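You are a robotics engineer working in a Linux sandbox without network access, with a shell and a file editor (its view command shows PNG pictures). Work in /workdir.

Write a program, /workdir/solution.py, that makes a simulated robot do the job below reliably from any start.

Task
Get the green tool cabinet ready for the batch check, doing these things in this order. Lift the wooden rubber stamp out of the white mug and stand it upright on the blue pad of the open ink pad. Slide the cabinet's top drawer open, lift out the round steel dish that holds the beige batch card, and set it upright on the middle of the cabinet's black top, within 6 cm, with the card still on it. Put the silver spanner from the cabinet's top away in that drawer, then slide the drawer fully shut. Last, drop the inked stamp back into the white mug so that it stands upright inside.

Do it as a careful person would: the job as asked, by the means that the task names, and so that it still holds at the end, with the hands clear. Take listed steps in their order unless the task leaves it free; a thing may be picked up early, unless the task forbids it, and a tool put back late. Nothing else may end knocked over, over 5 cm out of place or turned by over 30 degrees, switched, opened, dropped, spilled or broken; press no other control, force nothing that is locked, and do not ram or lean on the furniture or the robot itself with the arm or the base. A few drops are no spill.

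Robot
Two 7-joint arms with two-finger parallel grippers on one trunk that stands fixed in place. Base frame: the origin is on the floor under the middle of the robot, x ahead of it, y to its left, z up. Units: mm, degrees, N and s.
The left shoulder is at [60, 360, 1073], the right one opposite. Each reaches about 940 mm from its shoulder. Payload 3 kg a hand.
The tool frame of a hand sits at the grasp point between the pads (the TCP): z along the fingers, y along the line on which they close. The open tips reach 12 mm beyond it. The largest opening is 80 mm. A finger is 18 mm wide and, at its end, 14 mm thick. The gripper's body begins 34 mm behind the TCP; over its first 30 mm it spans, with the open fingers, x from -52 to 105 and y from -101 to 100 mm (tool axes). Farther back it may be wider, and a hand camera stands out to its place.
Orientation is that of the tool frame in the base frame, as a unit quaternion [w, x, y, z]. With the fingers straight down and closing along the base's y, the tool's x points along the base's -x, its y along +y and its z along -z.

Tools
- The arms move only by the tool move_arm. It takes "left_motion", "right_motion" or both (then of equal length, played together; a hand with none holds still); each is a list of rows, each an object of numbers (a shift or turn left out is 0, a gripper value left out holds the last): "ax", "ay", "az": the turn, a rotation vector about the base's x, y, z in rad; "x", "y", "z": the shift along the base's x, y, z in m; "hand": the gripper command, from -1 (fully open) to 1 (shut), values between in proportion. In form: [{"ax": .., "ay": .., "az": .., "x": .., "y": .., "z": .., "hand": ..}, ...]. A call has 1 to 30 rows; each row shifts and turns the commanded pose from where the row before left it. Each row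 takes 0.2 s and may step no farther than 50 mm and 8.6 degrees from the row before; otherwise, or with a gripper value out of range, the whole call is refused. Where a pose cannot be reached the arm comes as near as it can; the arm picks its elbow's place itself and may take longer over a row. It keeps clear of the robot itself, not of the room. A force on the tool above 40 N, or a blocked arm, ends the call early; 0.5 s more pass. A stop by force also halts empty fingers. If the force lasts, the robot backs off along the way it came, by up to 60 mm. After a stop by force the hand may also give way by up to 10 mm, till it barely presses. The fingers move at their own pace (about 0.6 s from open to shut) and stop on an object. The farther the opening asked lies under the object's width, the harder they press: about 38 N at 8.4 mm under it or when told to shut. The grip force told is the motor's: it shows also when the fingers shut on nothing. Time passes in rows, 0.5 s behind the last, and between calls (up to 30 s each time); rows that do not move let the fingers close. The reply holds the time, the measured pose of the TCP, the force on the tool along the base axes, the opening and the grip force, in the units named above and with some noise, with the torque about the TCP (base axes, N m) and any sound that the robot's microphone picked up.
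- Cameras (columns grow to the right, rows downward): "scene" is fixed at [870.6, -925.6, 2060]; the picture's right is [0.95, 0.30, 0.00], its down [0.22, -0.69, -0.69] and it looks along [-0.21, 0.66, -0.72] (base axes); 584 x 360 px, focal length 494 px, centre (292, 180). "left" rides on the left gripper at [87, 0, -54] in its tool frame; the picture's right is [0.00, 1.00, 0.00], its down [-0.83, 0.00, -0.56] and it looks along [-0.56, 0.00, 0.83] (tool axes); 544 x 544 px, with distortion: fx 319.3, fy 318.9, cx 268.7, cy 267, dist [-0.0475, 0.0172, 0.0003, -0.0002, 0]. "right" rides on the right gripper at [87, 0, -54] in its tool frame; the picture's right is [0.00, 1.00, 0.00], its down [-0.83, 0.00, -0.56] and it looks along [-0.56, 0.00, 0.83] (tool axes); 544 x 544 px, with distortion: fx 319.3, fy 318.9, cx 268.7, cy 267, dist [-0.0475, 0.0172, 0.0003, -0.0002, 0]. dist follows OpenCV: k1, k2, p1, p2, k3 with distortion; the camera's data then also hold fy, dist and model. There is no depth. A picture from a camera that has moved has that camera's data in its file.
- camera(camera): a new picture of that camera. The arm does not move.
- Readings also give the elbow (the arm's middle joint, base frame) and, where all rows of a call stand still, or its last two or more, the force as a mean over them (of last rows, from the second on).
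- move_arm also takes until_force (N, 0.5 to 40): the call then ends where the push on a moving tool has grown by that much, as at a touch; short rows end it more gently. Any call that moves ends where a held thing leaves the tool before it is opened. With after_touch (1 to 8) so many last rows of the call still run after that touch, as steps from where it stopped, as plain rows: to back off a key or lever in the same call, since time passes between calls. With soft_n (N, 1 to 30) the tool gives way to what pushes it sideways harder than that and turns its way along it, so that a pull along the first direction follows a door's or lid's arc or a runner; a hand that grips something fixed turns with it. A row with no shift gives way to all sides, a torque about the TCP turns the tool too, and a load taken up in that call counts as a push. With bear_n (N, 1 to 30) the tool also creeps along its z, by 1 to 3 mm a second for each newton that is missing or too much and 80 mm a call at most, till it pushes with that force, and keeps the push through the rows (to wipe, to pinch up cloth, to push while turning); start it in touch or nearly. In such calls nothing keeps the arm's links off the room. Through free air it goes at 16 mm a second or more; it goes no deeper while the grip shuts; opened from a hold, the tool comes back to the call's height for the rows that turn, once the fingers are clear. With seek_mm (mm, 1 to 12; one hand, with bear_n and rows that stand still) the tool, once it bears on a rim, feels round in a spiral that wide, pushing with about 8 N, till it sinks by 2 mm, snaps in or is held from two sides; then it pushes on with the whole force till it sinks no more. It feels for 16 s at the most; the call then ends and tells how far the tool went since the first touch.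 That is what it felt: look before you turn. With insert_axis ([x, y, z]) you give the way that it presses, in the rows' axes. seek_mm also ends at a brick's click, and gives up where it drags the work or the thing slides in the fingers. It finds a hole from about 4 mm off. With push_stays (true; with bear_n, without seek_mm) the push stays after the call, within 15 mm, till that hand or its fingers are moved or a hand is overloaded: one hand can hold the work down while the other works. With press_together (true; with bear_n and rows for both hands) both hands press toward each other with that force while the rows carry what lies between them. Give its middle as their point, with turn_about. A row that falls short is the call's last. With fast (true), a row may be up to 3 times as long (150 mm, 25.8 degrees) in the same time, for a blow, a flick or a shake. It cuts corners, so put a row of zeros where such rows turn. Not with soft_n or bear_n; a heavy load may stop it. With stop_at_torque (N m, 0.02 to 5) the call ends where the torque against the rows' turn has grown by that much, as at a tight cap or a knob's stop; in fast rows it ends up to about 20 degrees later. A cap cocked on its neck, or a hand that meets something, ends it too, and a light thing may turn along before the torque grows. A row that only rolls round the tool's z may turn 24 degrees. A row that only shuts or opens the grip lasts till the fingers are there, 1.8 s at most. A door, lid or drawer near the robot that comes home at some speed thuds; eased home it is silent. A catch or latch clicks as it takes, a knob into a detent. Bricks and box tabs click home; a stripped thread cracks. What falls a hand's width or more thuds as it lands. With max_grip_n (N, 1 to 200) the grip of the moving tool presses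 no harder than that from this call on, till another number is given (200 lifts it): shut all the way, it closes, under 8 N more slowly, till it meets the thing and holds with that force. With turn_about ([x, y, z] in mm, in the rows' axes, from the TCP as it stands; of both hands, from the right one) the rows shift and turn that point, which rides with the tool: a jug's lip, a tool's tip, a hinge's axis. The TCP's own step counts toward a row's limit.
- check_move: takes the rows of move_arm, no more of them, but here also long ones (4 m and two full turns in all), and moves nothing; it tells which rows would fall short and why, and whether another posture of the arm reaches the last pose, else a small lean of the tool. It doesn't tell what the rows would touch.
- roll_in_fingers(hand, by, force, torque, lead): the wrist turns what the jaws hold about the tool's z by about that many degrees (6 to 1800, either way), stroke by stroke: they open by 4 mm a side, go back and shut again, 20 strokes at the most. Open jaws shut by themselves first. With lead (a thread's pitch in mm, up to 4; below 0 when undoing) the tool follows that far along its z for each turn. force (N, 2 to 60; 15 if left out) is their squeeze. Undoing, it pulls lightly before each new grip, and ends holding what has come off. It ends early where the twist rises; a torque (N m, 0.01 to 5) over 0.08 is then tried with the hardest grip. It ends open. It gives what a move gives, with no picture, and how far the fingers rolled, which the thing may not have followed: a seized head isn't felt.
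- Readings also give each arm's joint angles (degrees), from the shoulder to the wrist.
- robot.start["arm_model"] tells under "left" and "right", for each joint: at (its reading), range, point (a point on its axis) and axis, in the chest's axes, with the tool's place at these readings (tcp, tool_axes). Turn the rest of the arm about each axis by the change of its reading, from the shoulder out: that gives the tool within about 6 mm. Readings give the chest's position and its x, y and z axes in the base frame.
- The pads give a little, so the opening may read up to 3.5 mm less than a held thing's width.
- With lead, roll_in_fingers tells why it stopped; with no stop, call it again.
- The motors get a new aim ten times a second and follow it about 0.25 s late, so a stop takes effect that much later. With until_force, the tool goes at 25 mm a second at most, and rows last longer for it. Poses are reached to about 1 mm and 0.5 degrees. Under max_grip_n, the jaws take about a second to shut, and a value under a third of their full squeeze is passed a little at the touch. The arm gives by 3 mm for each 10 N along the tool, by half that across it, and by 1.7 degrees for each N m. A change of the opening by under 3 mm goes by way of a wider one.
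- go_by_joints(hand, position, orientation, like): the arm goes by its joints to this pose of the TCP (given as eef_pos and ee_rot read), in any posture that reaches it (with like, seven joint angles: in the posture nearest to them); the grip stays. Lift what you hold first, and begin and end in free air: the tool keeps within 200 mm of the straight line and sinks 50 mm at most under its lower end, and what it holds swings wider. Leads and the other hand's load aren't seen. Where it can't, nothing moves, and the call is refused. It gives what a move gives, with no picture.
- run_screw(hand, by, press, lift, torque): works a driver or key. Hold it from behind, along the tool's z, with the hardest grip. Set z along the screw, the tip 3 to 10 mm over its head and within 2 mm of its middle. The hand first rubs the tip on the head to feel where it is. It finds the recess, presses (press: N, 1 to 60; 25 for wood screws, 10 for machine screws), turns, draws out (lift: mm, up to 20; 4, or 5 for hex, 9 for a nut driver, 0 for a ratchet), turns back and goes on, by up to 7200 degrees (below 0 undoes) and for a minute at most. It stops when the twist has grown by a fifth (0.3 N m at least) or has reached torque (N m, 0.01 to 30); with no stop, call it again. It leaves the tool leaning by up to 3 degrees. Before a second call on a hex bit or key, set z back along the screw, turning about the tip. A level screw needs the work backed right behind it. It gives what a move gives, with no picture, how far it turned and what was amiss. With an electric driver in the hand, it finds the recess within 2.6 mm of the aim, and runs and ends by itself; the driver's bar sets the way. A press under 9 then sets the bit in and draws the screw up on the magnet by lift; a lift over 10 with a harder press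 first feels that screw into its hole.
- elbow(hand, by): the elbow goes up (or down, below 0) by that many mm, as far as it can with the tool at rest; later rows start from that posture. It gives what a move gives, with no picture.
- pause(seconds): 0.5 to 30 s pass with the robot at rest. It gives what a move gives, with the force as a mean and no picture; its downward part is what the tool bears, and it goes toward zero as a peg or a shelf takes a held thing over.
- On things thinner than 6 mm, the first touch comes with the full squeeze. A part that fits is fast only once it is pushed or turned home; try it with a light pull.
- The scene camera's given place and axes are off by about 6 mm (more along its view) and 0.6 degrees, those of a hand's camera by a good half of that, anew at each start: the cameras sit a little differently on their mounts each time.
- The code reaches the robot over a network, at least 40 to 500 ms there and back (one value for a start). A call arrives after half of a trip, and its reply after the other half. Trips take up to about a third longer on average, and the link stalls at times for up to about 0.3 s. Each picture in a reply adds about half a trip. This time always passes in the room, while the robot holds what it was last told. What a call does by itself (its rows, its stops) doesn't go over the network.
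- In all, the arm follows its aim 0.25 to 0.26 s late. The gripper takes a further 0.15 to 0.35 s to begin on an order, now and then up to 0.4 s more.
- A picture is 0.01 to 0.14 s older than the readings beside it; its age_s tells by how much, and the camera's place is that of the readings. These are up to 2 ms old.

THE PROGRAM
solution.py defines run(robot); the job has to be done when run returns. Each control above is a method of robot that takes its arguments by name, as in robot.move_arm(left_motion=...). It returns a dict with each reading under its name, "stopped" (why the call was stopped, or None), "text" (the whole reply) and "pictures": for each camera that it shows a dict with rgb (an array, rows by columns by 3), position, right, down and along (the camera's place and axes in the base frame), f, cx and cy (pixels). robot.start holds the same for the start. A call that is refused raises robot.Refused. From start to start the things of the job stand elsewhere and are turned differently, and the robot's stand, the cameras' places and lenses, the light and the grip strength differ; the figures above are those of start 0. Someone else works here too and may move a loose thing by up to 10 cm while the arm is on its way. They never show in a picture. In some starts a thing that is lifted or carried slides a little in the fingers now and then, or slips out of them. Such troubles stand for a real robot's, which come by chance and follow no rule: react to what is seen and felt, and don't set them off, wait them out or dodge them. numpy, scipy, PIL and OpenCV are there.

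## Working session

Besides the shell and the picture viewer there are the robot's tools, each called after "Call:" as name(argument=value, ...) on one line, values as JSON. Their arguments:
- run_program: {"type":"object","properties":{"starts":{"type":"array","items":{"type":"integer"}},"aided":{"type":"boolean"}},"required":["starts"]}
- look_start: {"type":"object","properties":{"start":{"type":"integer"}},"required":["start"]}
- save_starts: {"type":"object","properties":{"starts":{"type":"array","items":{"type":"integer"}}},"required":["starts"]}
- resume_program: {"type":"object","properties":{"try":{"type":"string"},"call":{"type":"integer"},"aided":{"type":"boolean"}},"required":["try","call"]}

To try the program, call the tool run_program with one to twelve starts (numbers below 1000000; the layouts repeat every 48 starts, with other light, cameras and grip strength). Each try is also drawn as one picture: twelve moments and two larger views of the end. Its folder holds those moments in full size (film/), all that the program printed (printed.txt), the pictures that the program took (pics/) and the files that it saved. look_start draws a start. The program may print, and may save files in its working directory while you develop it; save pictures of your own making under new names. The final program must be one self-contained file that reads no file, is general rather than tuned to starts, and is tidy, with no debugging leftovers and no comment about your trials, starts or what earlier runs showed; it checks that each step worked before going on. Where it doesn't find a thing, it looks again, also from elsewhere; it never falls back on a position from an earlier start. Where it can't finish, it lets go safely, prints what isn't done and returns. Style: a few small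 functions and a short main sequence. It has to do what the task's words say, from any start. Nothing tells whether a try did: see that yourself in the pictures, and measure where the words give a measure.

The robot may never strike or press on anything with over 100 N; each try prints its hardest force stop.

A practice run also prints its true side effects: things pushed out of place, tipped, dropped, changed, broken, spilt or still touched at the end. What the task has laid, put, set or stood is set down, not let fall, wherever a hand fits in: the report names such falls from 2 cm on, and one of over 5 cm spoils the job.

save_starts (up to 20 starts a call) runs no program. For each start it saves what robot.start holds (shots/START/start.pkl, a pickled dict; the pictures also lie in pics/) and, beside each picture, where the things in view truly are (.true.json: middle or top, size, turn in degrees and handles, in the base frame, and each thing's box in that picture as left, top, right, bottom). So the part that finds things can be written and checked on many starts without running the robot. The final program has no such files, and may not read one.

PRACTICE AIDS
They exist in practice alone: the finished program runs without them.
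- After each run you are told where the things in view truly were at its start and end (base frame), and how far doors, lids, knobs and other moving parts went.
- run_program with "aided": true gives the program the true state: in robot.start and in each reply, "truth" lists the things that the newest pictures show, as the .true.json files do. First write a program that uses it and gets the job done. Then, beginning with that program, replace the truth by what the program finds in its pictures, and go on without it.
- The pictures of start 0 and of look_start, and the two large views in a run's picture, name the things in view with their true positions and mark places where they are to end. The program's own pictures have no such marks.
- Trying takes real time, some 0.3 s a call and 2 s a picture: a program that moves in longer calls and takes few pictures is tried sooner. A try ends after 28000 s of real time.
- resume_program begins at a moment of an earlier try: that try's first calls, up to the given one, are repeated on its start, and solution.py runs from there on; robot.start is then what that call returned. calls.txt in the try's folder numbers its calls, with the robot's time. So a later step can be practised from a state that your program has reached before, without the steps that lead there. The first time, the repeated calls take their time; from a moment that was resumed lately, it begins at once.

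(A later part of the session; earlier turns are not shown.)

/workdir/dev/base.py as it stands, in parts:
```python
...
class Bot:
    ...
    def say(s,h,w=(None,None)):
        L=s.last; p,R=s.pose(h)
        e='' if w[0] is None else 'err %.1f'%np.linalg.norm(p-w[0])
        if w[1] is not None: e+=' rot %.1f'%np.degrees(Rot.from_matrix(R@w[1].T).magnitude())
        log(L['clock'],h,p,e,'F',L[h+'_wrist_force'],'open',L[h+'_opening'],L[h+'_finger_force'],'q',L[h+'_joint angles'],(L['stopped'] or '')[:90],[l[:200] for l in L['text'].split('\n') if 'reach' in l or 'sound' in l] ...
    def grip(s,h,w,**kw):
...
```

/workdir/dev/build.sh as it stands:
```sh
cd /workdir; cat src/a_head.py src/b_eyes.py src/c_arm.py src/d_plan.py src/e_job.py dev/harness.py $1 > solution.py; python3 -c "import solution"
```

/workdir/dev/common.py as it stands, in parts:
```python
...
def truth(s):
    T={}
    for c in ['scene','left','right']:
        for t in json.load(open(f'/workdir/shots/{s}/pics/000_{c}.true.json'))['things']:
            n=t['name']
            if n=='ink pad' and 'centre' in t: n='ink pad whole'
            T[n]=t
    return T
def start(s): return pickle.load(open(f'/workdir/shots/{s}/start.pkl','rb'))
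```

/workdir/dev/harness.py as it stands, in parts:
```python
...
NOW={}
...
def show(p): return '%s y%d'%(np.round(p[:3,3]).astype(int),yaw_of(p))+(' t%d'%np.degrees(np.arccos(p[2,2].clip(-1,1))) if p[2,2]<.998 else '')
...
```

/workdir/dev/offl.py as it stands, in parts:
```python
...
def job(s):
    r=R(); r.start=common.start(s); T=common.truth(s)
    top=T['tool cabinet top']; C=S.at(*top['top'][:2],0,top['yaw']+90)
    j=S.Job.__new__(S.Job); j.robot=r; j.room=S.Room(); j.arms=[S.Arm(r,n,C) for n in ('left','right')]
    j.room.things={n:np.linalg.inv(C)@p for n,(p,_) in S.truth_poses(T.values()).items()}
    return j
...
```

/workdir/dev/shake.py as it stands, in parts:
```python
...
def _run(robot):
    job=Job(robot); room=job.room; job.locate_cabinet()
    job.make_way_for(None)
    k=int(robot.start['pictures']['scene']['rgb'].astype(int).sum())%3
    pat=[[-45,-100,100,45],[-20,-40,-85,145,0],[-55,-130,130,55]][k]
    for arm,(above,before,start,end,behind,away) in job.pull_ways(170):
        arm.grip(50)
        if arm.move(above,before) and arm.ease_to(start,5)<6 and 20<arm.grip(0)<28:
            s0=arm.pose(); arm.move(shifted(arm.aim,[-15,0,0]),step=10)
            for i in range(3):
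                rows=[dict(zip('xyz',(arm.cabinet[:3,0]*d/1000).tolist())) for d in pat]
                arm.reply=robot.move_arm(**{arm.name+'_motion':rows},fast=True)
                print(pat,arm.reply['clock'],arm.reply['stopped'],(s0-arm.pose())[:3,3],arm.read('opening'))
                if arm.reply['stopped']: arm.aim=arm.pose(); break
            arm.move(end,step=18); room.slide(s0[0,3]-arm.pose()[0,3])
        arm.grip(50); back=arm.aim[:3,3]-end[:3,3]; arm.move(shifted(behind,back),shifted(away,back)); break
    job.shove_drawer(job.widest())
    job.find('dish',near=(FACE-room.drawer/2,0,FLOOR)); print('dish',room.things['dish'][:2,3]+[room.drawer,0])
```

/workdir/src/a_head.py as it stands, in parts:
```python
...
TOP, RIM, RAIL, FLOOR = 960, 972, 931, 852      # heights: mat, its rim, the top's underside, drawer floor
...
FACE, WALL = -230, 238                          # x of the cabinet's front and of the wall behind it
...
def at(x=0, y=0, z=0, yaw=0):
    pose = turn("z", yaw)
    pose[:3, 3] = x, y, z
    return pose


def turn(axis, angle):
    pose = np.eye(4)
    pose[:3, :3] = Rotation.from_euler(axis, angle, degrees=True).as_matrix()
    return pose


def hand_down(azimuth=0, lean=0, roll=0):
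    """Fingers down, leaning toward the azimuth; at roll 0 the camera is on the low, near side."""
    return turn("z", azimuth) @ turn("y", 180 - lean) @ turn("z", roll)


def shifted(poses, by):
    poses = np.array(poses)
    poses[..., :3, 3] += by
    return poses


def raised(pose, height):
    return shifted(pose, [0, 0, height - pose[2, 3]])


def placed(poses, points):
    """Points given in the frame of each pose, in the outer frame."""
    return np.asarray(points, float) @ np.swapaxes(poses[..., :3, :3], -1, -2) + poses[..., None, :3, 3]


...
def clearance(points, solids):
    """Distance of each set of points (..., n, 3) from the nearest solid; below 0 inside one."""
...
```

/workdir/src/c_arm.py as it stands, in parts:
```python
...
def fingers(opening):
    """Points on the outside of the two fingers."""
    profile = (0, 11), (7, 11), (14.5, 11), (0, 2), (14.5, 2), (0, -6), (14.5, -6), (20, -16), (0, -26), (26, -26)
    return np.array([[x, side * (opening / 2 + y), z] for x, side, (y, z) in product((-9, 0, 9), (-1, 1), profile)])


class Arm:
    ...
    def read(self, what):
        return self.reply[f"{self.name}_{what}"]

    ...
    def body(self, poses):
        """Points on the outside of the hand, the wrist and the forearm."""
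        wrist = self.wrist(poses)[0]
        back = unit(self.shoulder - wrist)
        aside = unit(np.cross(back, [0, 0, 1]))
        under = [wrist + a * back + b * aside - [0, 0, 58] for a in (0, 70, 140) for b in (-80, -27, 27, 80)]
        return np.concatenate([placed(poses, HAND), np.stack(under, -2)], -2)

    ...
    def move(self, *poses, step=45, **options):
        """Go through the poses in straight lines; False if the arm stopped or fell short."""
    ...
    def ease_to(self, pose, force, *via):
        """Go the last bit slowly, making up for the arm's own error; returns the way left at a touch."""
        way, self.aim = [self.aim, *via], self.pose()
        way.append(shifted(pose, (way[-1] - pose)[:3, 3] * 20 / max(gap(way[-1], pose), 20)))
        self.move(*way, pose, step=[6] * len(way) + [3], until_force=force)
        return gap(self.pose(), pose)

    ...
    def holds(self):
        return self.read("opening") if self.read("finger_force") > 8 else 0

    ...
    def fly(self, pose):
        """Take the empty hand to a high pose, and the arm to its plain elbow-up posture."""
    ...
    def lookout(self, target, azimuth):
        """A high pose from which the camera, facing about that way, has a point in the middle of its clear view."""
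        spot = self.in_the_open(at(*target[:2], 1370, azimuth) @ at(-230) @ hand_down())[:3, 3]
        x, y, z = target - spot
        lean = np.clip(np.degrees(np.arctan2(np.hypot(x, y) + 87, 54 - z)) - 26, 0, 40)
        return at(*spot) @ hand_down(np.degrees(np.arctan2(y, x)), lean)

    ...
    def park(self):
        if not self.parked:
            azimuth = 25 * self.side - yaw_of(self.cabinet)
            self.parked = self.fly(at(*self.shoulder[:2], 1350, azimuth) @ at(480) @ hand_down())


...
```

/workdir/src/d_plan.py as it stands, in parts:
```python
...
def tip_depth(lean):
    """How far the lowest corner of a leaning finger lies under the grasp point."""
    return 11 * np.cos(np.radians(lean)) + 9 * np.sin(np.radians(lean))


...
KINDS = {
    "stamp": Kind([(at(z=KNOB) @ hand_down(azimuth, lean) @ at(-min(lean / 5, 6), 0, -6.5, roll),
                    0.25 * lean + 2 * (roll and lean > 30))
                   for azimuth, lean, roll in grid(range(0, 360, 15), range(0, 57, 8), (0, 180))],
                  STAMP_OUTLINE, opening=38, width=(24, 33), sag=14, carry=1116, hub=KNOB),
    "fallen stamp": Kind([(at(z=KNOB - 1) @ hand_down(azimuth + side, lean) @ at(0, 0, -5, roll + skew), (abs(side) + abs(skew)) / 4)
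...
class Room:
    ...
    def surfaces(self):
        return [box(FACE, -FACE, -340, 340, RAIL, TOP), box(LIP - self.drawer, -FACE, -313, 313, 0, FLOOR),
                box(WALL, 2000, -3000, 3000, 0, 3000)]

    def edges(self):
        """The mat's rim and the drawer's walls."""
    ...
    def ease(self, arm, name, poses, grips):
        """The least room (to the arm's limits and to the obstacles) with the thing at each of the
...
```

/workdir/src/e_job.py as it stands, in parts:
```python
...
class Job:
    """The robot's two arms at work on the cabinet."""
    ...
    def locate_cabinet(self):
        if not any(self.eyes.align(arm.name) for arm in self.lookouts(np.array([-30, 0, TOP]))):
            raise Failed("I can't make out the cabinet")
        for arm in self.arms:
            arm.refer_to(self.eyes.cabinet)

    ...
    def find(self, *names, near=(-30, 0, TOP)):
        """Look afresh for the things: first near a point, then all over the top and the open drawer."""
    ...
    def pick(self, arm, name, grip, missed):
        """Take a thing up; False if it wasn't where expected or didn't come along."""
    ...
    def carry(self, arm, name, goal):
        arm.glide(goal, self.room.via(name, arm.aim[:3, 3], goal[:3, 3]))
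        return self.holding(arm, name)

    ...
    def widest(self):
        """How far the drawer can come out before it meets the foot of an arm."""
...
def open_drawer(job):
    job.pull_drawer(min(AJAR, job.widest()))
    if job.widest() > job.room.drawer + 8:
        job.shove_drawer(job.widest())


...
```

Call:
run_program(starts=[7,55,19,67,40], aided=true)

```text
start 7: the program ran to its end; ended at 54 s after 25 calls; force stops 1, the hardest at 45 N; side effects: none; picture: runs/028_start7/film.png
truly, at the start (base frame, mm): rubber stamp middle [850.0, -68.0, 1003.0], turned 0.0 degrees; ink pad top [880.0, 235.0, 974.0], turned -24.0 degrees; top tool cabinet drawer middle [819.0, 50.0, 872.0], slid to 0.0 (shut 0.0, open 375.0); tool cabinet top top [918.0, 50.0, 960.0], turned -90.0 degrees; spanner middle [748.0, 164.0, 964.0], turned 78.0 degrees; enamel mug middle [865.0, -68.0, 1000.0], turned 0.0 degrees
truly, at the end (base frame, mm): rubber stamp middle [850.0, -68.0, 1003.0], turned 0.0 degrees; ink pad top [880.0, 235.0, 974.0], turned -24.0 degrees; top tool cabinet drawer middle [454.0, 50.0, 872.0], slid to 365.6 (shut 0.0, open 375.0); steel parts dish middle [585.0, 40.0, 870.0], turned -10.0 degrees; tool cabinet top top [918.0, 50.0, 960.0], turned -90.0 degrees; spanner middle [748.0, 164.0, 964.0], turned 78.0 degrees; top tool cabinet drawer inside top [543.0, 50.0, 852.0], turned -90.0 degrees; enamel mug middle [865.0, -68.0, 1000.0], turned 0.0 degrees; rubber mallet middle [470.0, -728.0, 929.0], turned 85.0 degrees
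truly, parts that move: top tool cabinet drawer slides from 0 (shut) to 375 (open) mm: 0 at the start, 0 to 365.6 on the way, 365.6 at the end; second tool cabinet drawer slides from 0 (shut) to 375 (open) mm: 0 at the start, 0 to 0 on the way, 0 at the end; third tool cabinet drawer slides from 0 (shut) to 375 (open) mm: 0 at the start, 0 to 0 on the way, 0 at the end; fourth tool cabinet drawer slides from 0 (shut) to 375 (open) mm: 0 at the start, 0 to 0 on the way, 0 at the end
[-45, -100, 100, 45] 21.8 stopped in row 4 (left hand): the force on the tool passed its limit at 45 N (the readings are from after the stop); the commanded pose is now the measured one [146.2   0.3   0. ] 24.1
dish [30.7 -9.6]

start 55: the program ran to its end; ended at 68 s after 29 calls; force stops 4, the hardest at 63 N; side effects: none; picture: runs/028_start55/film.png
truly, at the start (base frame, mm): rubber stamp middle [850.0, -68.0, 1003.0], turned 0.0 degrees; ink pad top [880.0, 235.0, 974.0], turned -24.0 degrees; top tool cabinet drawer middle [819.0, 50.0, 872.0], slid to 0.0 (shut 0.0, open 375.0); tool cabinet top top [918.0, 50.0, 960.0], turned -90.0 degrees; spanner middle [748.0, 164.0, 964.0], turned 78.0 degrees; enamel mug middle [865.0, -68.0, 1000.0], turned 0.0 degrees; ink pad middle [895.0, 268.0, 968.0], turned -24.0 degrees
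truly, at the end (base frame, mm): rubber stamp middle [850.0, -68.0, 1003.0], turned 0.0 degrees; ink pad top [880.0, 235.0, 974.0], turned -24.0 degrees; top tool cabinet drawer middle [460.0, 50.0, 872.0], slid to 358.9 (shut 0.0, open 375.0); steel parts dish middle [582.0, 40.0, 870.0], turned -11.0 degrees; tool cabinet top top [918.0, 50.0, 960.0], turned -90.0 degrees; spanner middle [748.0, 164.0, 964.0], turned 78.0 degrees; top tool cabinet drawer inside top [550.0, 50.0, 852.0], turned -90.0 degrees; enamel mug middle [865.0, -68.0, 1000.0], turned 0.0 degrees; rubber mallet middle [470.0, -728.0, 929.0], turned 85.0 degrees
truly, parts that move: top tool cabinet drawer slides from 0 (shut) to 375 (open) mm: 0 at the start, 0 to 358.9 on the way, 358.9 at the end; second tool cabinet drawer slides from 0 (shut) to 375 (open) mm: 0 at the start, 0 to 0 on the way, 0 at the end; third tool cabinet drawer slides from 0 (shut) to 375 (open) mm: 0 at the start, 0 to 0 on the way, 0 at the end; fourth tool cabinet drawer slides from 0 (shut) to 375 (open) mm: 0 at the start, 0 to 0 on the way, 0 at the end
[-55, -130, 130, 55] 21.7 stopped in row 4 (left hand): the force on the tool passed its limit at 63 N (the readings are from after the stop); the commanded pose is now the measured one [173.5   5.4  -7.4] 9.4
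dish [ 27.1 -10.2]

start 19: the program ran to its end; ended at 72 s after 27 calls; force stops 1, the hardest at 40 N; side effects: none; picture: runs/028_start19/film.png
truly, at the start (base frame, mm): rubber stamp middle [791.0, 340.0, 1003.0], turned 45.0 degrees; ink pad top [705.0, 738.0, 974.0], turned 117.0 degrees; top tool cabinet drawer middle [685.0, 402.0, 872.0], slid to 0.0 (shut 0.0, open 375.0); tool cabinet top top [755.0, 472.0, 960.0], turned -45.0 degrees; spanner middle [668.0, 527.0, 964.0], turned 41.0 degrees; enamel mug middle [802.0, 351.0, 1000.0], turned 45.0 degrees
truly, at the end (base frame, mm): rubber stamp middle [791.0, 340.0, 1003.0], turned 45.0 degrees; ink pad top [705.0, 738.0, 974.0], turned 117.0 degrees; top tool cabinet drawer middle [426.0, 143.0, 872.0], slid to 366.9 (shut 0.0, open 375.0); steel parts dish middle [564.0, 227.0, 870.0], turned -147.0 degrees; tool cabinet top top [755.0, 472.0, 960.0], turned -45.0 degrees; spanner middle [668.0, 527.0, 964.0], turned 41.0 degrees; top tool cabinet drawer inside top [489.0, 207.0, 852.0], turned -45.0 degrees; enamel mug middle [802.0, 351.0, 1000.0], turned 45.0 degrees
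truly, parts that move: top tool cabinet drawer slides from 0 (shut) to 375 (open) mm: 0 at the start, 0 to 366.9 on the way, 366.9 at the end; second tool cabinet drawer slides from 0 (shut) to 375 (open) mm: 0 at the start, 0 to 0 on the way, 0 at the end; third tool cabinet drawer slides from 0 (shut) to 375 (open) mm: 0 at the start, 0 to 0 on the way, 0 at the end; fourth tool cabinet drawer slides from 0 (shut) to 375 (open) mm: 0 at the start, 0 to 0 on the way, 0 at the end
[-20, -40, -85, 145, 0] 25.9 stopped in row 5 (left hand): the force on the tool passed its limit at 40 N (the readings are from after the stop); the commanded pose is now the measured one [141.6   0.3   0. ] 24.0
dish [ 56.7 -39.2]

start 67: the program ran to its end; ended at 65 s after 27 calls; force stops 1, the hardest at 40 N; side effects: none; picture: runs/028_start67/film.png
truly, at the start (base frame, mm): rubber stamp middle [791.0, 340.0, 1003.0], turned 45.0 degrees; ink pad top [706.0, 738.0, 974.0], turned 117.0 degrees; top tool cabinet drawer middle [685.0, 402.0, 872.0], slid to 0.0 (shut 0.0, open 375.0); tool cabinet top top [755.0, 472.0, 960.0], turned -45.0 degrees; spanner middle [668.0, 527.0, 964.0], turned 41.0 degrees; enamel mug middle [802.0, 351.0, 1000.0], turned 45.0 degrees
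truly, at the end (base frame, mm): rubber stamp middle [791.0, 340.0, 1003.0], turned 45.0 degrees; ink pad top [706.0, 738.0, 974.0], turned 117.0 degrees; top tool cabinet drawer middle [429.0, 146.0, 872.0], slid to 362.2 (shut 0.0, open 375.0); steel parts dish middle [567.0, 231.0, 870.0], turned -147.0 degrees; tool cabinet top top [755.0, 472.0, 960.0], turned -45.0 degrees; spanner middle [668.0, 527.0, 964.0], turned 41.0 degrees; top tool cabinet drawer inside top [493.0, 210.0, 852.0], turned -45.0 degrees; enamel mug middle [802.0, 351.0, 1000.0], turned 45.0 degrees
truly, parts that move: top tool cabinet drawer slides from 0 (shut) to 375 (open) mm: 0 at the start, 0 to 362.2 on the way, 362.2 at the end; second tool cabinet drawer slides from 0 (shut) to 375 (open) mm: 0 at the start, 0 to 0 on the way, 0 at the end; third tool cabinet drawer slides from 0 (shut) to 375 (open) mm: 0 at the start, 0 to 0 on the way, 0 at the end; fourth tool cabinet drawer slides from 0 (shut) to 375 (open) mm: 0 at the start, 0 to 0 on the way, 0 at the end
[-55, -130, 130, 55] 22.8 stopped in row 4 (left hand): the force on the tool passed its limit at 40 N (the readings are from after the stop); the commanded pose is now the measured one [173.5  -0.5  -0.1] 24.0
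dish [ 58.2 -37.6]

start 40: the program ran to its end; ended at 57 s after 25 calls; force stops 1, the hardest at 40 N; side effects: none; picture: runs/028_start40/film.png
truly, at the start (base frame, mm): rubber stamp middle [955.0, -177.0, 1003.0], turned 45.0 degrees; ink pad top [876.0, 142.0, 974.0], turned 49.0 degrees; top tool cabinet drawer middle [756.0, -92.0, 872.0], slid to 0.0 (shut 0.0, open 375.0); tool cabinet top top [826.0, -23.0, 960.0], turned -45.0 degrees; spanner middle [600.0, 16.0, 964.0], turned 21.0 degrees; enamel mug middle [965.0, -166.0, 1000.0], turned 45.0 degrees
truly, at the end (base frame, mm): rubber stamp middle [955.0, -177.0, 1003.0], turned 45.0 degrees; ink pad top [876.0, 142.0, 974.0], turned 49.0 degrees; top tool cabinet drawer middle [496.0, -353.0, 872.0], slid to 368.3 (shut 0.0, open 375.0); steel parts dish middle [479.0, -176.0, 870.0], turned 46.0 degrees; tool cabinet top top [826.0, -23.0, 960.0], turned -45.0 degrees; spanner middle [600.0, 16.0, 964.0], turned 21.0 degrees; top tool cabinet drawer inside top [559.0, -289.0, 852.0], turned -45.0 degrees; enamel mug middle [965.0, -166.0, 1000.0], turned 45.0 degrees
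truly, parts that move: top tool cabinet drawer slides from 0 (shut) to 375 (open) mm: 0 at the start, 0 to 368.3 on the way, 368.3 at the end; second tool cabinet drawer slides from 0 (shut) to 375 (open) mm: 0 at the start, 0 to 0 on the way, 0 at the end; third tool cabinet drawer slides from 0 (shut) to 375 (open) mm: 0 at the start, 0 to 0 on the way, 0 at the end; fourth tool cabinet drawer slides from 0 (shut) to 375 (open) mm: 0 at the start, 0 to 0 on the way, 0 at the end
[-20, -40, -85, 145, 0] 22.1 stopped in row 5 (right hand): the force on the tool passed its limit at 40 N (the readings are from after the stop); the commanded pose is now the measured one [139.1   0.7   0. ] 23.9
dish [  9.  133.2]
```

```bash
cd /workdir; sh dev/build.sh; ls -d runs/*start23 runs/*start41 runs/*start29 runs/*start71 runs/*start89 2>/dev/null; python3 - <<'E'
import sys; sys.path.insert(0,'dev')
from offl import *
for s in (23,41,29,10,30,47):
    j=job(s); print(s,'widest',round(j.widest()),{n:S.show(p) for n,p in j.room.things.items()},[a.shoulder.round() for a in j.arms])
import common,json
print(json.dumps(common.truth(23)['spanner']))
E
cat dev/common.py; cat dev/m.py; cat dev/crop.py
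```

```text
runs/021_start29
runs/022_start29
23 widest 174 {'stamp': '[-121 -200  964] y0', 'pad': '[ 46 177 974] y-12', 'spanner': '[-141  152  960] y100', 'mug': '[-122 -199  960] y0'} [array([-521.,  262., 1073.]), array([-1030.,  -247.,  1073.])]
41 widest 174 {'stamp': '[-103 -201  964] y0', 'pad': '[ 95 135 974] y23', 'spanner': '[-133  -28  960] y82', 'mug': '[-104 -200  960] y0'} [array([-521.,  312., 1073.]), array([-1030.,  -197.,  1073.])]
29 widest 174 {'stamp': '[ -68 -170  964] y0', 'pad': '[153 139 974] y28', 'spanner': '[-171  -81  960] y70', 'mug': '[ -69 -170  960] y0'} [array([-521.,  262., 1073.]), array([-1030.,  -247.,  1073.])]
10 widest 217 {'stamp': '[ -68 -164  964] y0', 'pad': '[-80 226 974] y171', 'spanner': '[-184  -14  960] y89', 'mug': '[ -68 -164  960] y0'} [array([-571.,  262., 1073.]), array([-1080.,  -247.,  1073.])]
30 widest 217 {'stamp': '[ -68 -129  964] y0', 'pad': '[152 238 974] y151', 'spanner': '[-171   10  960] y-91', 'mug': '[ -68 -129  960] y0'} [array([-571.,  262., 1073.]), array([-1080.,  -247.,  1073.])]
47 widest 217 {'stamp': '[ -32 -200  964] y0', 'pad': '[-33 194 974] y-158', 'spanner': '[-152  -71  960] y-47', 'mug': '[ -33 -200  960] y0'} [array([-571.,  212., 1073.]), array([-1080.,  -297.,  1073.])]
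{"name": "spanner", "centre": [407.0, 551.0, 964.0], "size": [174.0, 30.0, 9.0], "yaw": 146.0, "tilt": 1, "foot_top_z": [958.0, 969.0], "handles": [[407.0, 552.0, 964.0]]}
import json,pickle,numpy as np
def truth(s):
    T={}
    for c in ['scene','left','right']:
        for t in json.load(open(f'/workdir/shots/{s}/pics/000_{c}.true.json'))['things']:
            n=t['name']
            if n=='ink pad' and 'centre' in t: n='ink pad whole'
            T[n]=t
    return T
def start(s): return pickle.load(open(f'/workdir/shots/{s}/start.pkl','rb'))
import sys,cv2,numpy as np
# m.py out cols size files...
out,cols,size=sys.argv[1],int(sys.argv[2]),int(sys.argv[3]); ims=[]
for f in sys.argv[4:]:
    im=cv2.imread(f); k=size/max(im.shape[:2]); im=cv2.resize(im,None,fx=k,fy=k,interpolation=cv2.INTER_AREA if k<1 else cv2.INTER_CUBIC)
    c=np.zeros((size,size,3),np.uint8); c[:im.shape[0],:im.shape[1]]=im[:size,:size]
    cv2.putText(c,f.split('/')[-1][:-4],(4,16),0,0.5,(0,255,255),1); ims.append(c)
while len(ims)%cols: ims.append(np.zeros_like(ims[0]))
cv2.imwrite(out,np.vstack([np.hstack(ims[i:i+cols]) for i in range(0,len(ims),cols)]))
import sys,cv2,numpy as np
# crop.py out k  file x0 y0 x1 y1 ...
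out,k=sys.argv[1],int(sys.argv[2]); a=sys.argv[3:]; ims=[]
for i in range(0,len(a),5):
    x0,y0,x1,y1=map(int,a[i+1:i+5]); im=cv2.imread(a[i])[y0:y1,x0:x1]
    im=cv2.resize(im,None,fx=k,fy=k,interpolation=cv2.INTER_CUBIC)
    for x in range((x0//20+1)*20,x1,20): cv2.line(im,(int((x-x0+.5)*k),0),(int((x-x0+.5)*k),8),(0,255,255)); cv2.putText(im,str(x),(int((x-x0)*k)-10,20),0,.4,(0,255,255))
    for y in range((y0//20+1)*20,y1,20): cv2.line(im,(0,int((y-y0+.5)*k)),(8,int((y-y0+.5)*k)),(0,255,255)); cv2.putText(im,str(y),(10,int((y-y0)*k)+6),0,.4,(0,255,255))
    ims.append(im)
H=max(i.shape[0] for i in ims)
cv2.imwrite(out,np.hstack([np.pad(i,((0,H-i.shape[0]),(0,4),(0,0))) for i in ims]))
```

Call:
run_program(starts=[23,41], aided=true)

```text
start 23: the program ran to its end; ended at 160 s after 80 calls; force stops 0; side effects: none; picture: runs/029_start23/film.png
truly, at the start (base frame, mm): rubber stamp middle [670.0, 316.0, 1003.0], turned 45.0 degrees; ink pad top [521.0, 701.0, 974.0], turned 33.0 degrees; top tool cabinet drawer middle [544.0, 473.0, 872.0], slid to 0.0 (shut 0.0, open 375.0); tool cabinet top top [614.0, 543.0, 960.0], turned -45.0 degrees; spanner middle [407.0, 551.0, 964.0], turned 146.0 degrees; enamel mug middle [680.0, 327.0, 1000.0], turned 45.0 degrees
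truly, at the end (base frame, mm): rubber stamp middle [520.0, 700.0, 1013.0], turned 33.0 degrees; ink pad top [521.0, 701.0, 974.0], turned 33.0 degrees; top tool cabinet drawer middle [424.0, 353.0, 872.0], slid to 169.8 (shut 0.0, open 375.0); tool cabinet top top [614.0, 543.0, 960.0], turned -45.0 degrees; spanner middle [407.0, 551.0, 964.0], turned 146.0 degrees; enamel mug middle [680.0, 327.0, 1000.0], turned 45.0 degrees; ink pad middle [502.0, 732.0, 968.0], turned 33.0 degrees
truly, parts that move: top tool cabinet drawer slides from 0 (shut) to 375 (open) mm: 0 at the start, 0 to 169.8 on the way, 169.8 at the end; second tool cabinet drawer slides from 0 (shut) to 375 (open) mm: 0 at the start, 0 to 0 on the way, 0 at the end; third tool cabinet drawer slides from 0 (shut) to 375 (open) mm: 0 at the start, 0 to 0 on the way, 0 at the end; fourth tool cabinet drawer slides from 0 (shut) to 375 (open) mm: 0 at the start, 0 to 0 on the way, 0 at the end
Stopped: I can't find the dish. Not done: set the dish on the middle of the top; put the spanner in the drawer; shut the drawer; put the stamp back in the mug

start 41: the program ran to its end; ended at 171 s after 80 calls; force stops 0; side effects: none; picture: runs/029_start41/film.png
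truly, at the start (base frame, mm): rubber stamp middle [718.0, 293.0, 1003.0], turned 45.0 degrees; ink pad top [621.0, 671.0, 974.0], turned 69.0 degrees; top tool cabinet drawer middle [579.0, 438.0, 872.0], slid to 0.0 (shut 0.0, open 375.0); tool cabinet top top [649.0, 508.0, 960.0], turned -45.0 degrees; spanner middle [575.0, 394.0, 964.0], turned 128.0 degrees; enamel mug middle [728.0, 304.0, 1000.0], turned 45.0 degrees
truly, at the end (base frame, mm): rubber stamp middle [622.0, 670.0, 1013.0], turned 69.0 degrees; ink pad top [621.0, 671.0, 974.0], turned 69.0 degrees; top tool cabinet drawer middle [458.0, 316.0, 872.0], slid to 171.6 (shut 0.0, open 375.0); tool cabinet top top [649.0, 508.0, 960.0], turned -45.0 degrees; spanner middle [575.0, 394.0, 964.0], turned 128.0 degrees; enamel mug middle [728.0, 304.0, 1000.0], turned 45.0 degrees; ink pad middle [588.0, 684.0, 968.0], turned 69.0 degrees
truly, parts that move: top tool cabinet drawer slides from 0 (shut) to 375 (open) mm: 0 at the start, 0 to 171.6 on the way, 171.6 at the end; second tool cabinet drawer slides from 0 (shut) to 375 (open) mm: 0 at the start, 0 to 0 on the way, 0 at the end; third tool cabinet drawer slides from 0 (shut) to 375 (open) mm: 0 at the start, 0 to 0 on the way, 0 at the end; fourth tool cabinet drawer slides from 0 (shut) to 375 (open) mm: 0 at the start, 0 to 0 on the way, 0 at the end
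Stopped: I can't find the dish. Not done: set the dish on the middle of the top; put the spanner in the drawer; shut the drawer; put the stamp back in the mug
```

View /workdir/runs/029_start41/film.png

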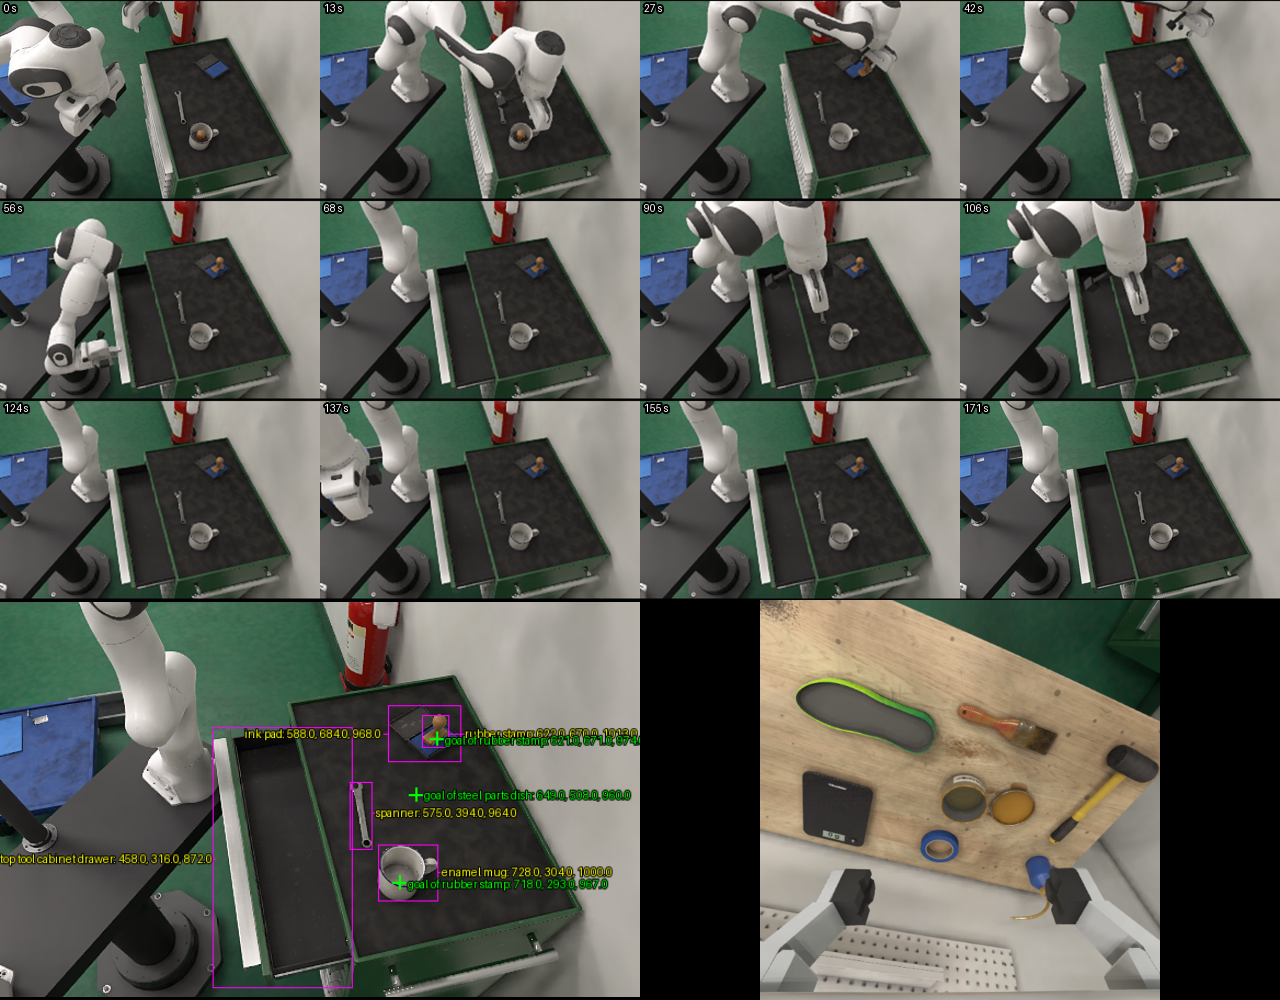

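```bash
cd /workdir && ls runs/029_start41/pics | grep png | tr '\n' ' '; grep -E "camera|see|drawer|pull" runs/029_start41/log.txt | tail -40 | cut -c1-170; cat runs/029_start41/calls.txt | sed -n 28,50p | cut -c1-120
```

```text
000_left.png 000_right.png 000_scene.png 004_left.png 006_left.png 011_left.png 017_left.png 020_left.png 022_left.png 029_left.png 046_left.png 050_right.png 055_left.png 058_left.png 062_right.png 066_left.png 068_left.png 072_right.png 076_left.png 079_left.png 082_right.png 089_left.png 091_left.png 097_left.png 101_right.png    see stamp 0.79 [ 91 130 974] y27 err [-5.3 -7.7  0. ] WRONG true [ 96 137 974] y24 tilt 0
#51 camera left
   see dish! 0.00
   see mug 0.61 [-102 -199  960] y0 err [ 0.3 -2.1  0. ]
   see pad 0.91 [ 95 135 974] y23 err [-1.3 -3.7  0. ]
   see spanner 1.06 [-132  -27  960] y83 err [-0.  -1.4  0. ]
   see stamp 0.88 [ 96 135 974] y31 err [-0.4 -2.7  0. ]
#53 camera left
   see dish! 0.00
   see pad 0.77 [ 94 136 974] y24 err [-2.  -2.7 -0. ]
   see spanner 1.01 [-133  -28  960] y83 err [-0.7 -3.1  0. ]
   see stamp 0.92 [ 95 134 974] y18 err [-0.7 -3.   0. ]
#56 camera right
   see dish! 0.24 [-140 -202  852] y2 err [-0.4 -4.9  0. ]
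   see mug 0.76 [-101 -203  960] y0 err [ 1.7 -5.5  0. ] WRONG true [-102 -197  960] y0 tilt 0
   see pad 0.68 [ 96 133 974] y24 err [-0.3 -5.5 -0. ] WRONG true [ 96 139 974] y24 tilt 0
   see spanner 0.77 [-131  -30  960] y83 err [ 0.8 -4.6  0. ]
   see stamp 0.78 [ 92 131 974] y17 err [-4.  -5.8  0. ] WRONG true [ 96 137 974] y24 tilt 0
#59 camera left
   see dish! 0.00
   see pad 0.91 [ 96 136 974] y24 err [ 0.3 -2.5  0. ]
   see spanner 0.44 [-131  -27  960] y83 err [ 0.5 -1.4  0. ]
   see stamp 0.91 [ 98 137 974] y28 err [ 1.8 -0.5  0. ]
#61 camera left
   see dish! 0.16 [-141 -201  852] y-177 err [-1.4 -3.8  0. ]
   see spanner 0.71 [-132  -29  960] y83 err [-0.5 -3.5  0. ]
#64 camera right
   see dish! 0.11 [-140 -199  852] y4 err [-0.6 -1.9  0. ]
   see spanner 0.73 [-132  -28  960] y83 err [-0.2 -3.   0. ]
#68 camera left
   see dish! 0.08 [-162 -176  852] y90 err [-22.9  21.6   0. ]
#70 camera left
   see dish! 0.10 [-169 -175  852] y-85 err [-29.9  21.9   0. ]
   see spanner 0.68 [-133  -29  960] y83 err [-0.7 -3.6  0. ]
#74 camera left
   see dish! 0.10 [-157 -223  852] y-81 err [-18.2 -26.3   0. ]
   see spanner 0.92 [-130  -28  960] y83 err [ 1.9 -3.   0. ]
#77 camera right
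   see dish! 0.08 [-162 -175  852] y91
   see spanner 0.92 [-127  -28  960] y83 err [ 4.9 -3.1  0. ] WRONG true [-132  -25  960] y83 tilt 1
28 45.0 s move_arm
29 49.1 s move_arm
30 52.0 s move_arm
31 53.4 s move_arm
32 56.1 s move_arm
33 57.8 s move_arm
34 60.3 s move_arm
35 61.6 s move_arm
36 64.5 s go_by_joints
37 64.8 s camera
38 68.4 s go_by_joints
39 71.9 s go_by_joints
40 72.2 s camera
41 76.6 s go_by_joints
42 82.4 s go_by_joints
43 82.6 s camera
44 90.4 s go_by_joints
45 90.6 s camera
46 94.8 s go_by_joints
47 98.5 s go_by_joints
48 98.7 s camera
49 103.0 s go_by_joints
50 106.1 s go_by_joints
```

```bash
cd /workdir && python3 dev/m.py /tmp/m.png 3 480 runs/029_start41/pics/072_right.png runs/029_start41/pics/082_right.png runs/029_start41/pics/079_left.png runs/029_start23/pics/072_right.png runs/029_start23/pics/050_right.png runs/029_start23/pics/082_right.png; ls runs/029_start23/pics | grep png | tr '\n' ' '; grep -E "see dish" runs/029_start23/log.txt; grep -E "camera|spanner" runs/022_start29/log.txt | tail -22 | cut -c1-150; ls runs/022_start29/pics | grep png | tr '\n' ' '
```

```text
000_left.png 000_right.png 000_scene.png 004_left.png 006_left.png 011_left.png 018_left.png 020_left.png 023_left.png 030_left.png 047_left.png 051_right.png 055_left.png 058_left.png 062_right.png 066_left.png 068_left.png 072_right.png 076_left.png 079_left.png 083_right.png 089_left.png 091_left.png 097_left.png 101_right.png    see dish! 0.00
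   see dish! 0.00
   see dish! 0.00
   see dish! 0.00
   see dish! 0.00
   see dish! 0.00
   see dish! 0.00
   see dish! 0.00
   see dish! 0.00
   see dish! 0.00
   see dish! 0.00
   see dish! 0.00
   see dish! 0.00
   see dish! 0.00
   see dish! 0.00
#96 camera left
plan spanner -40.8 left True
#101 camera left
   see spanner! 0.43 [-169  -80  960] y69 err [3.3 0.5 0. ]
#103 camera left
   see spanner! 0.30 [-169  -80  960] y69 err [3.  0.2 0. ]
#106 camera left
   see spanner! 0.88 [-170  -80  960] y69 err [ 2.5 -0.2  0. ]
plan spanner -42.8 left True
#110 camera left
   see spanner! 0.89 [-173  -81  960] y69 err [-0.3 -0.5  0. ]
#115 camera left
#117 camera left
#123 camera left
   see spanner! 0.79 [-306 -164  852] y120 err [ 0.  -0.5  0. ]
#136 camera left
#140 camera left
#145 camera left
#147 camera left
#149 camera left
#156 camera left
#159 camera left
000_left.png 000_right.png 000_scene.png 004_left.png 006_left.png 011_left.png 020_left.png 022_left.png 025_left.png 032_left.png 072_left.png 088_left.png 102_left.png 106_left.png 112_left.png 115_left.png 122_left.png 128_left.png 130_left.png 133_left.png 138_left.png 143_left.png 146_left.png 153_left.png 168_left.png 172_left.png 178_left.png 180_left.png 182_left.png 190_left.png 193_left.png [ WARN:0@0.045] global loadsave.cpp:275 findDecoder imread_('runs/029_start23/pics/050_right.png'): can't open/read file: check file path/integrity
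Traceback (most recent call last):
  File "/workdir/dev/m.py", line 5, in <module>
    im=cv2.imread(f); k=size/max(im.shape[:2]); im=cv2.resize(im,None,fx=k,fy=k,interpolation=cv2.INTER_AREA if k<1 else cv2.INTER_CUBIC)
                                 ^^^^^^^^
AttributeError: 'NoneType' object has no attribute 'shape'
```

View /tmp/m.png

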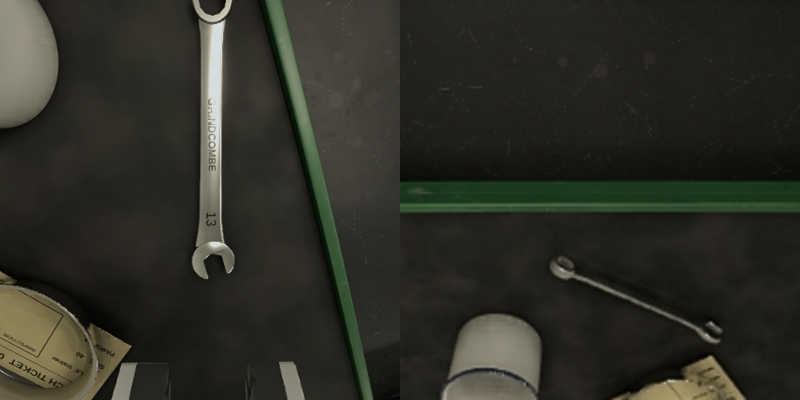

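```bash
cd /workdir && python3 dev/m.py /tmp/m.png 3 480 runs/029_start41/pics/072_right.png runs/029_start41/pics/082_right.png runs/029_start41/pics/079_left.png runs/029_start23/pics/072_right.png runs/029_start23/pics/051_right.png runs/029_start23/pics/083_right.png
```

```text
(no output)
```

View /tmp/m.png

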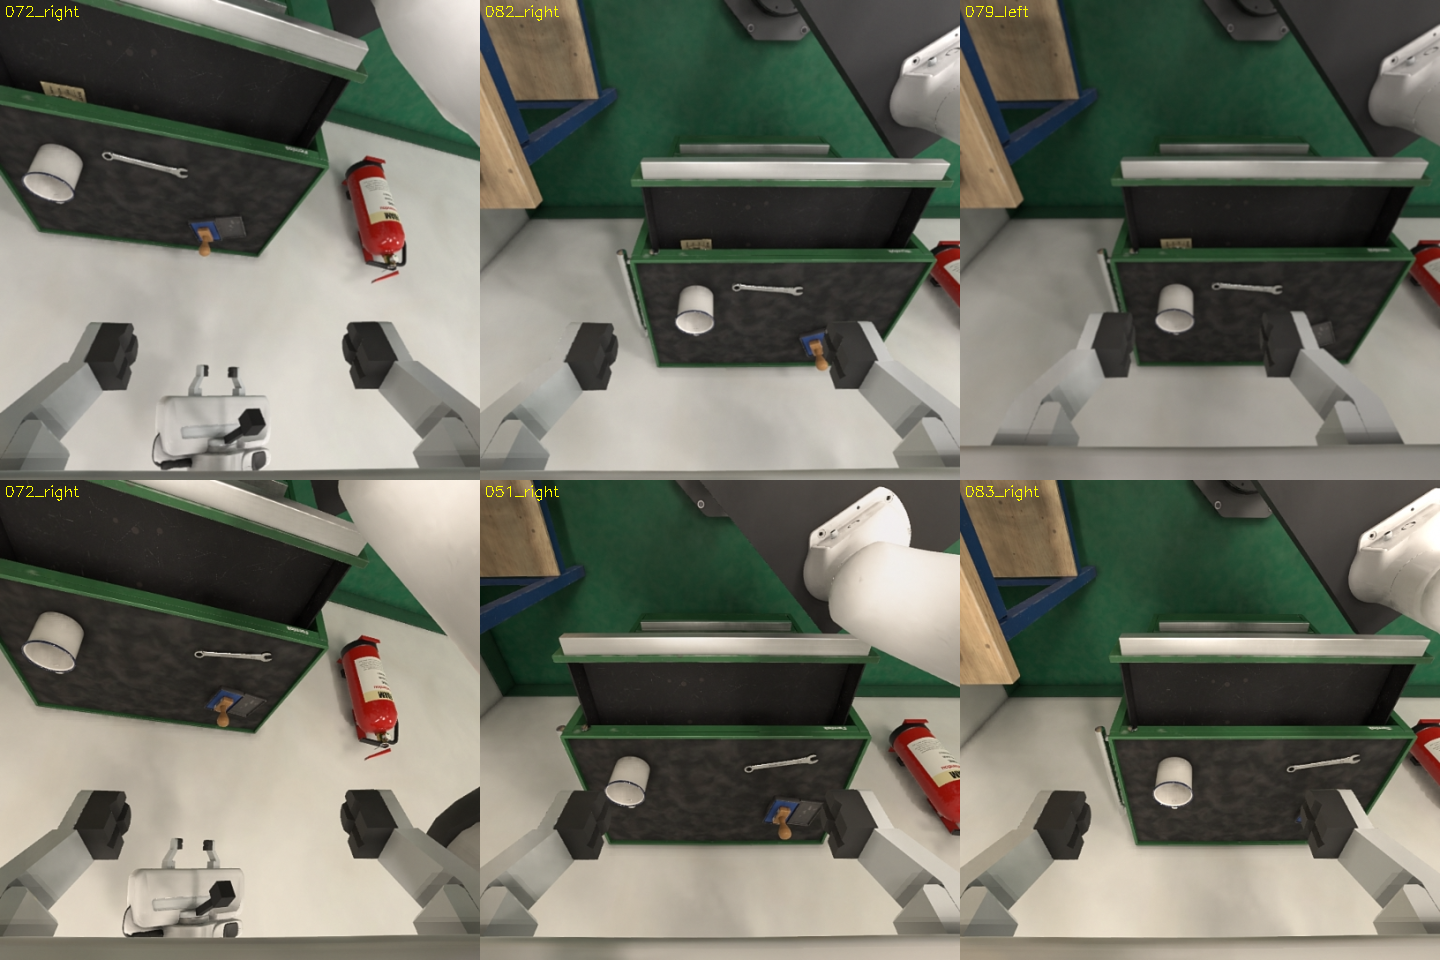

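```bash
cd /workdir && cat > dev/rake.py <<'E'

# ---- dev: spanner as a hook
def rake(job, arm, grip, dish, past, press, stroke):
    x,y=dish; rim=x-54
    def pose(tipx,tipz,pitch): return at(tipx,y,tipz)@turn('y',pitch)@at(-87)@grip      # tip = underside of the jaw's end
    pitch=min(np.degrees(np.arctan2(917-887,rim-FACE)),25)
    tipx=rim+past; tipz=887-past*np.tan(np.radians(pitch))
    hook=pose(tipx,tipz,pitch); 
    def about(p,a): return shifted(turn('y',a)@shifted(p,-p[:3,3]),p[:3,3])
    way=[pose(FACE-14,1000,15),pose(FACE-14,898,15),pose(FACE+8,898,12),about(hook,-np.degrees((896-tipz)/150)),about(hook,press)]
    solids=job.room.edges()+job.room.surfaces()
    print('pitch',round(pitch),'hook',hook[:3,3],'room',[round(float(min(clearance(arm.body(p),solids),clearance(placed(p,fingers(20)),solids)))) for p in way+[shifted(way[-1],[-stroke,0,0])]])
    job.carry(arm,'spanner',way[0]); arm.move(way[1],step=20)
    print('in',arm.ease_to(way[3],6,way[2]),arm.read('opening'))
    job.robot.camera(camera='scene')
    arm.move(way[4],step=3); arm.reply=job.robot.pause(seconds=1); print('F',arm.read('wrist_force'),arm.read('wrist_torque'))
    end=shifted(way[4],[-stroke,0,0]); arm.move(end,step=5); arm.reply=job.robot.pause(seconds=1); print('F',arm.read('wrist_force'),arm.read('wrist_torque'),arm.read('opening'))
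    job.robot.camera(camera='scene'); job.robot.camera(camera=arm.name)
    arm.move(shifted(way[3],[-stroke,0,0]),way[2],way[1],way[0],step=10); job.robot.camera(camera=arm.name)
def _run(robot):
    job=Job(robot); room=job.room; job.locate_cabinet(); job.find("mug","stamp","pad","spanner")
    open_drawer(job)
    k=int(robot.start['pictures']['scene']['rgb'].astype(int).sum())%len(VAR); along,lean,past,press=VAR[k]; print('variant',VAR[k])
    dish=np.array((112,-76) if job.arms[0].shoulder[1]<290 else (32,-200))-[room.drawer,0]
    grip=at(x=along,z=1.2+tip_depth(lean))@hand_down(0,lean,180)
    kind=KINDS['spanner']; kind.opening=36; kind.width=(6,26)
    eases=[room.ease(a,'spanner',room.things['spanner'][None],grip[None])[0,0] for a in job.arms]; print('ease',eases)
    arm=job.arms[int(np.argmax(eases))]
    for _ in range(2):
        if job.pick(arm,'spanner',grip,[]): break
    else: return print('no pick')
    print('width',arm.holds()); job.robot.camera(camera=arm.name)
    rake(job,arm,grip,dish,past,press,60)
    arm.move(raised(arm.aim,1200)); arm.park()
    o=[a for a in job.arms if a is not arm][0]; o.fly(o.lookout(np.array([-300,dish[1],FLOOR]),0)); job.robot.camera(camera=o.name)
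    T=NOW['truth'].get('dish'); print('dish was',dish,'now',T and show(np.linalg.inv(job.eyes.cabinet)@T[0]),T and T[1])
VAR=[(-76,45,30,3),(-54,45,22,3)]
E
sh dev/build.sh dev/rake.py
```

```text
(no output)
```

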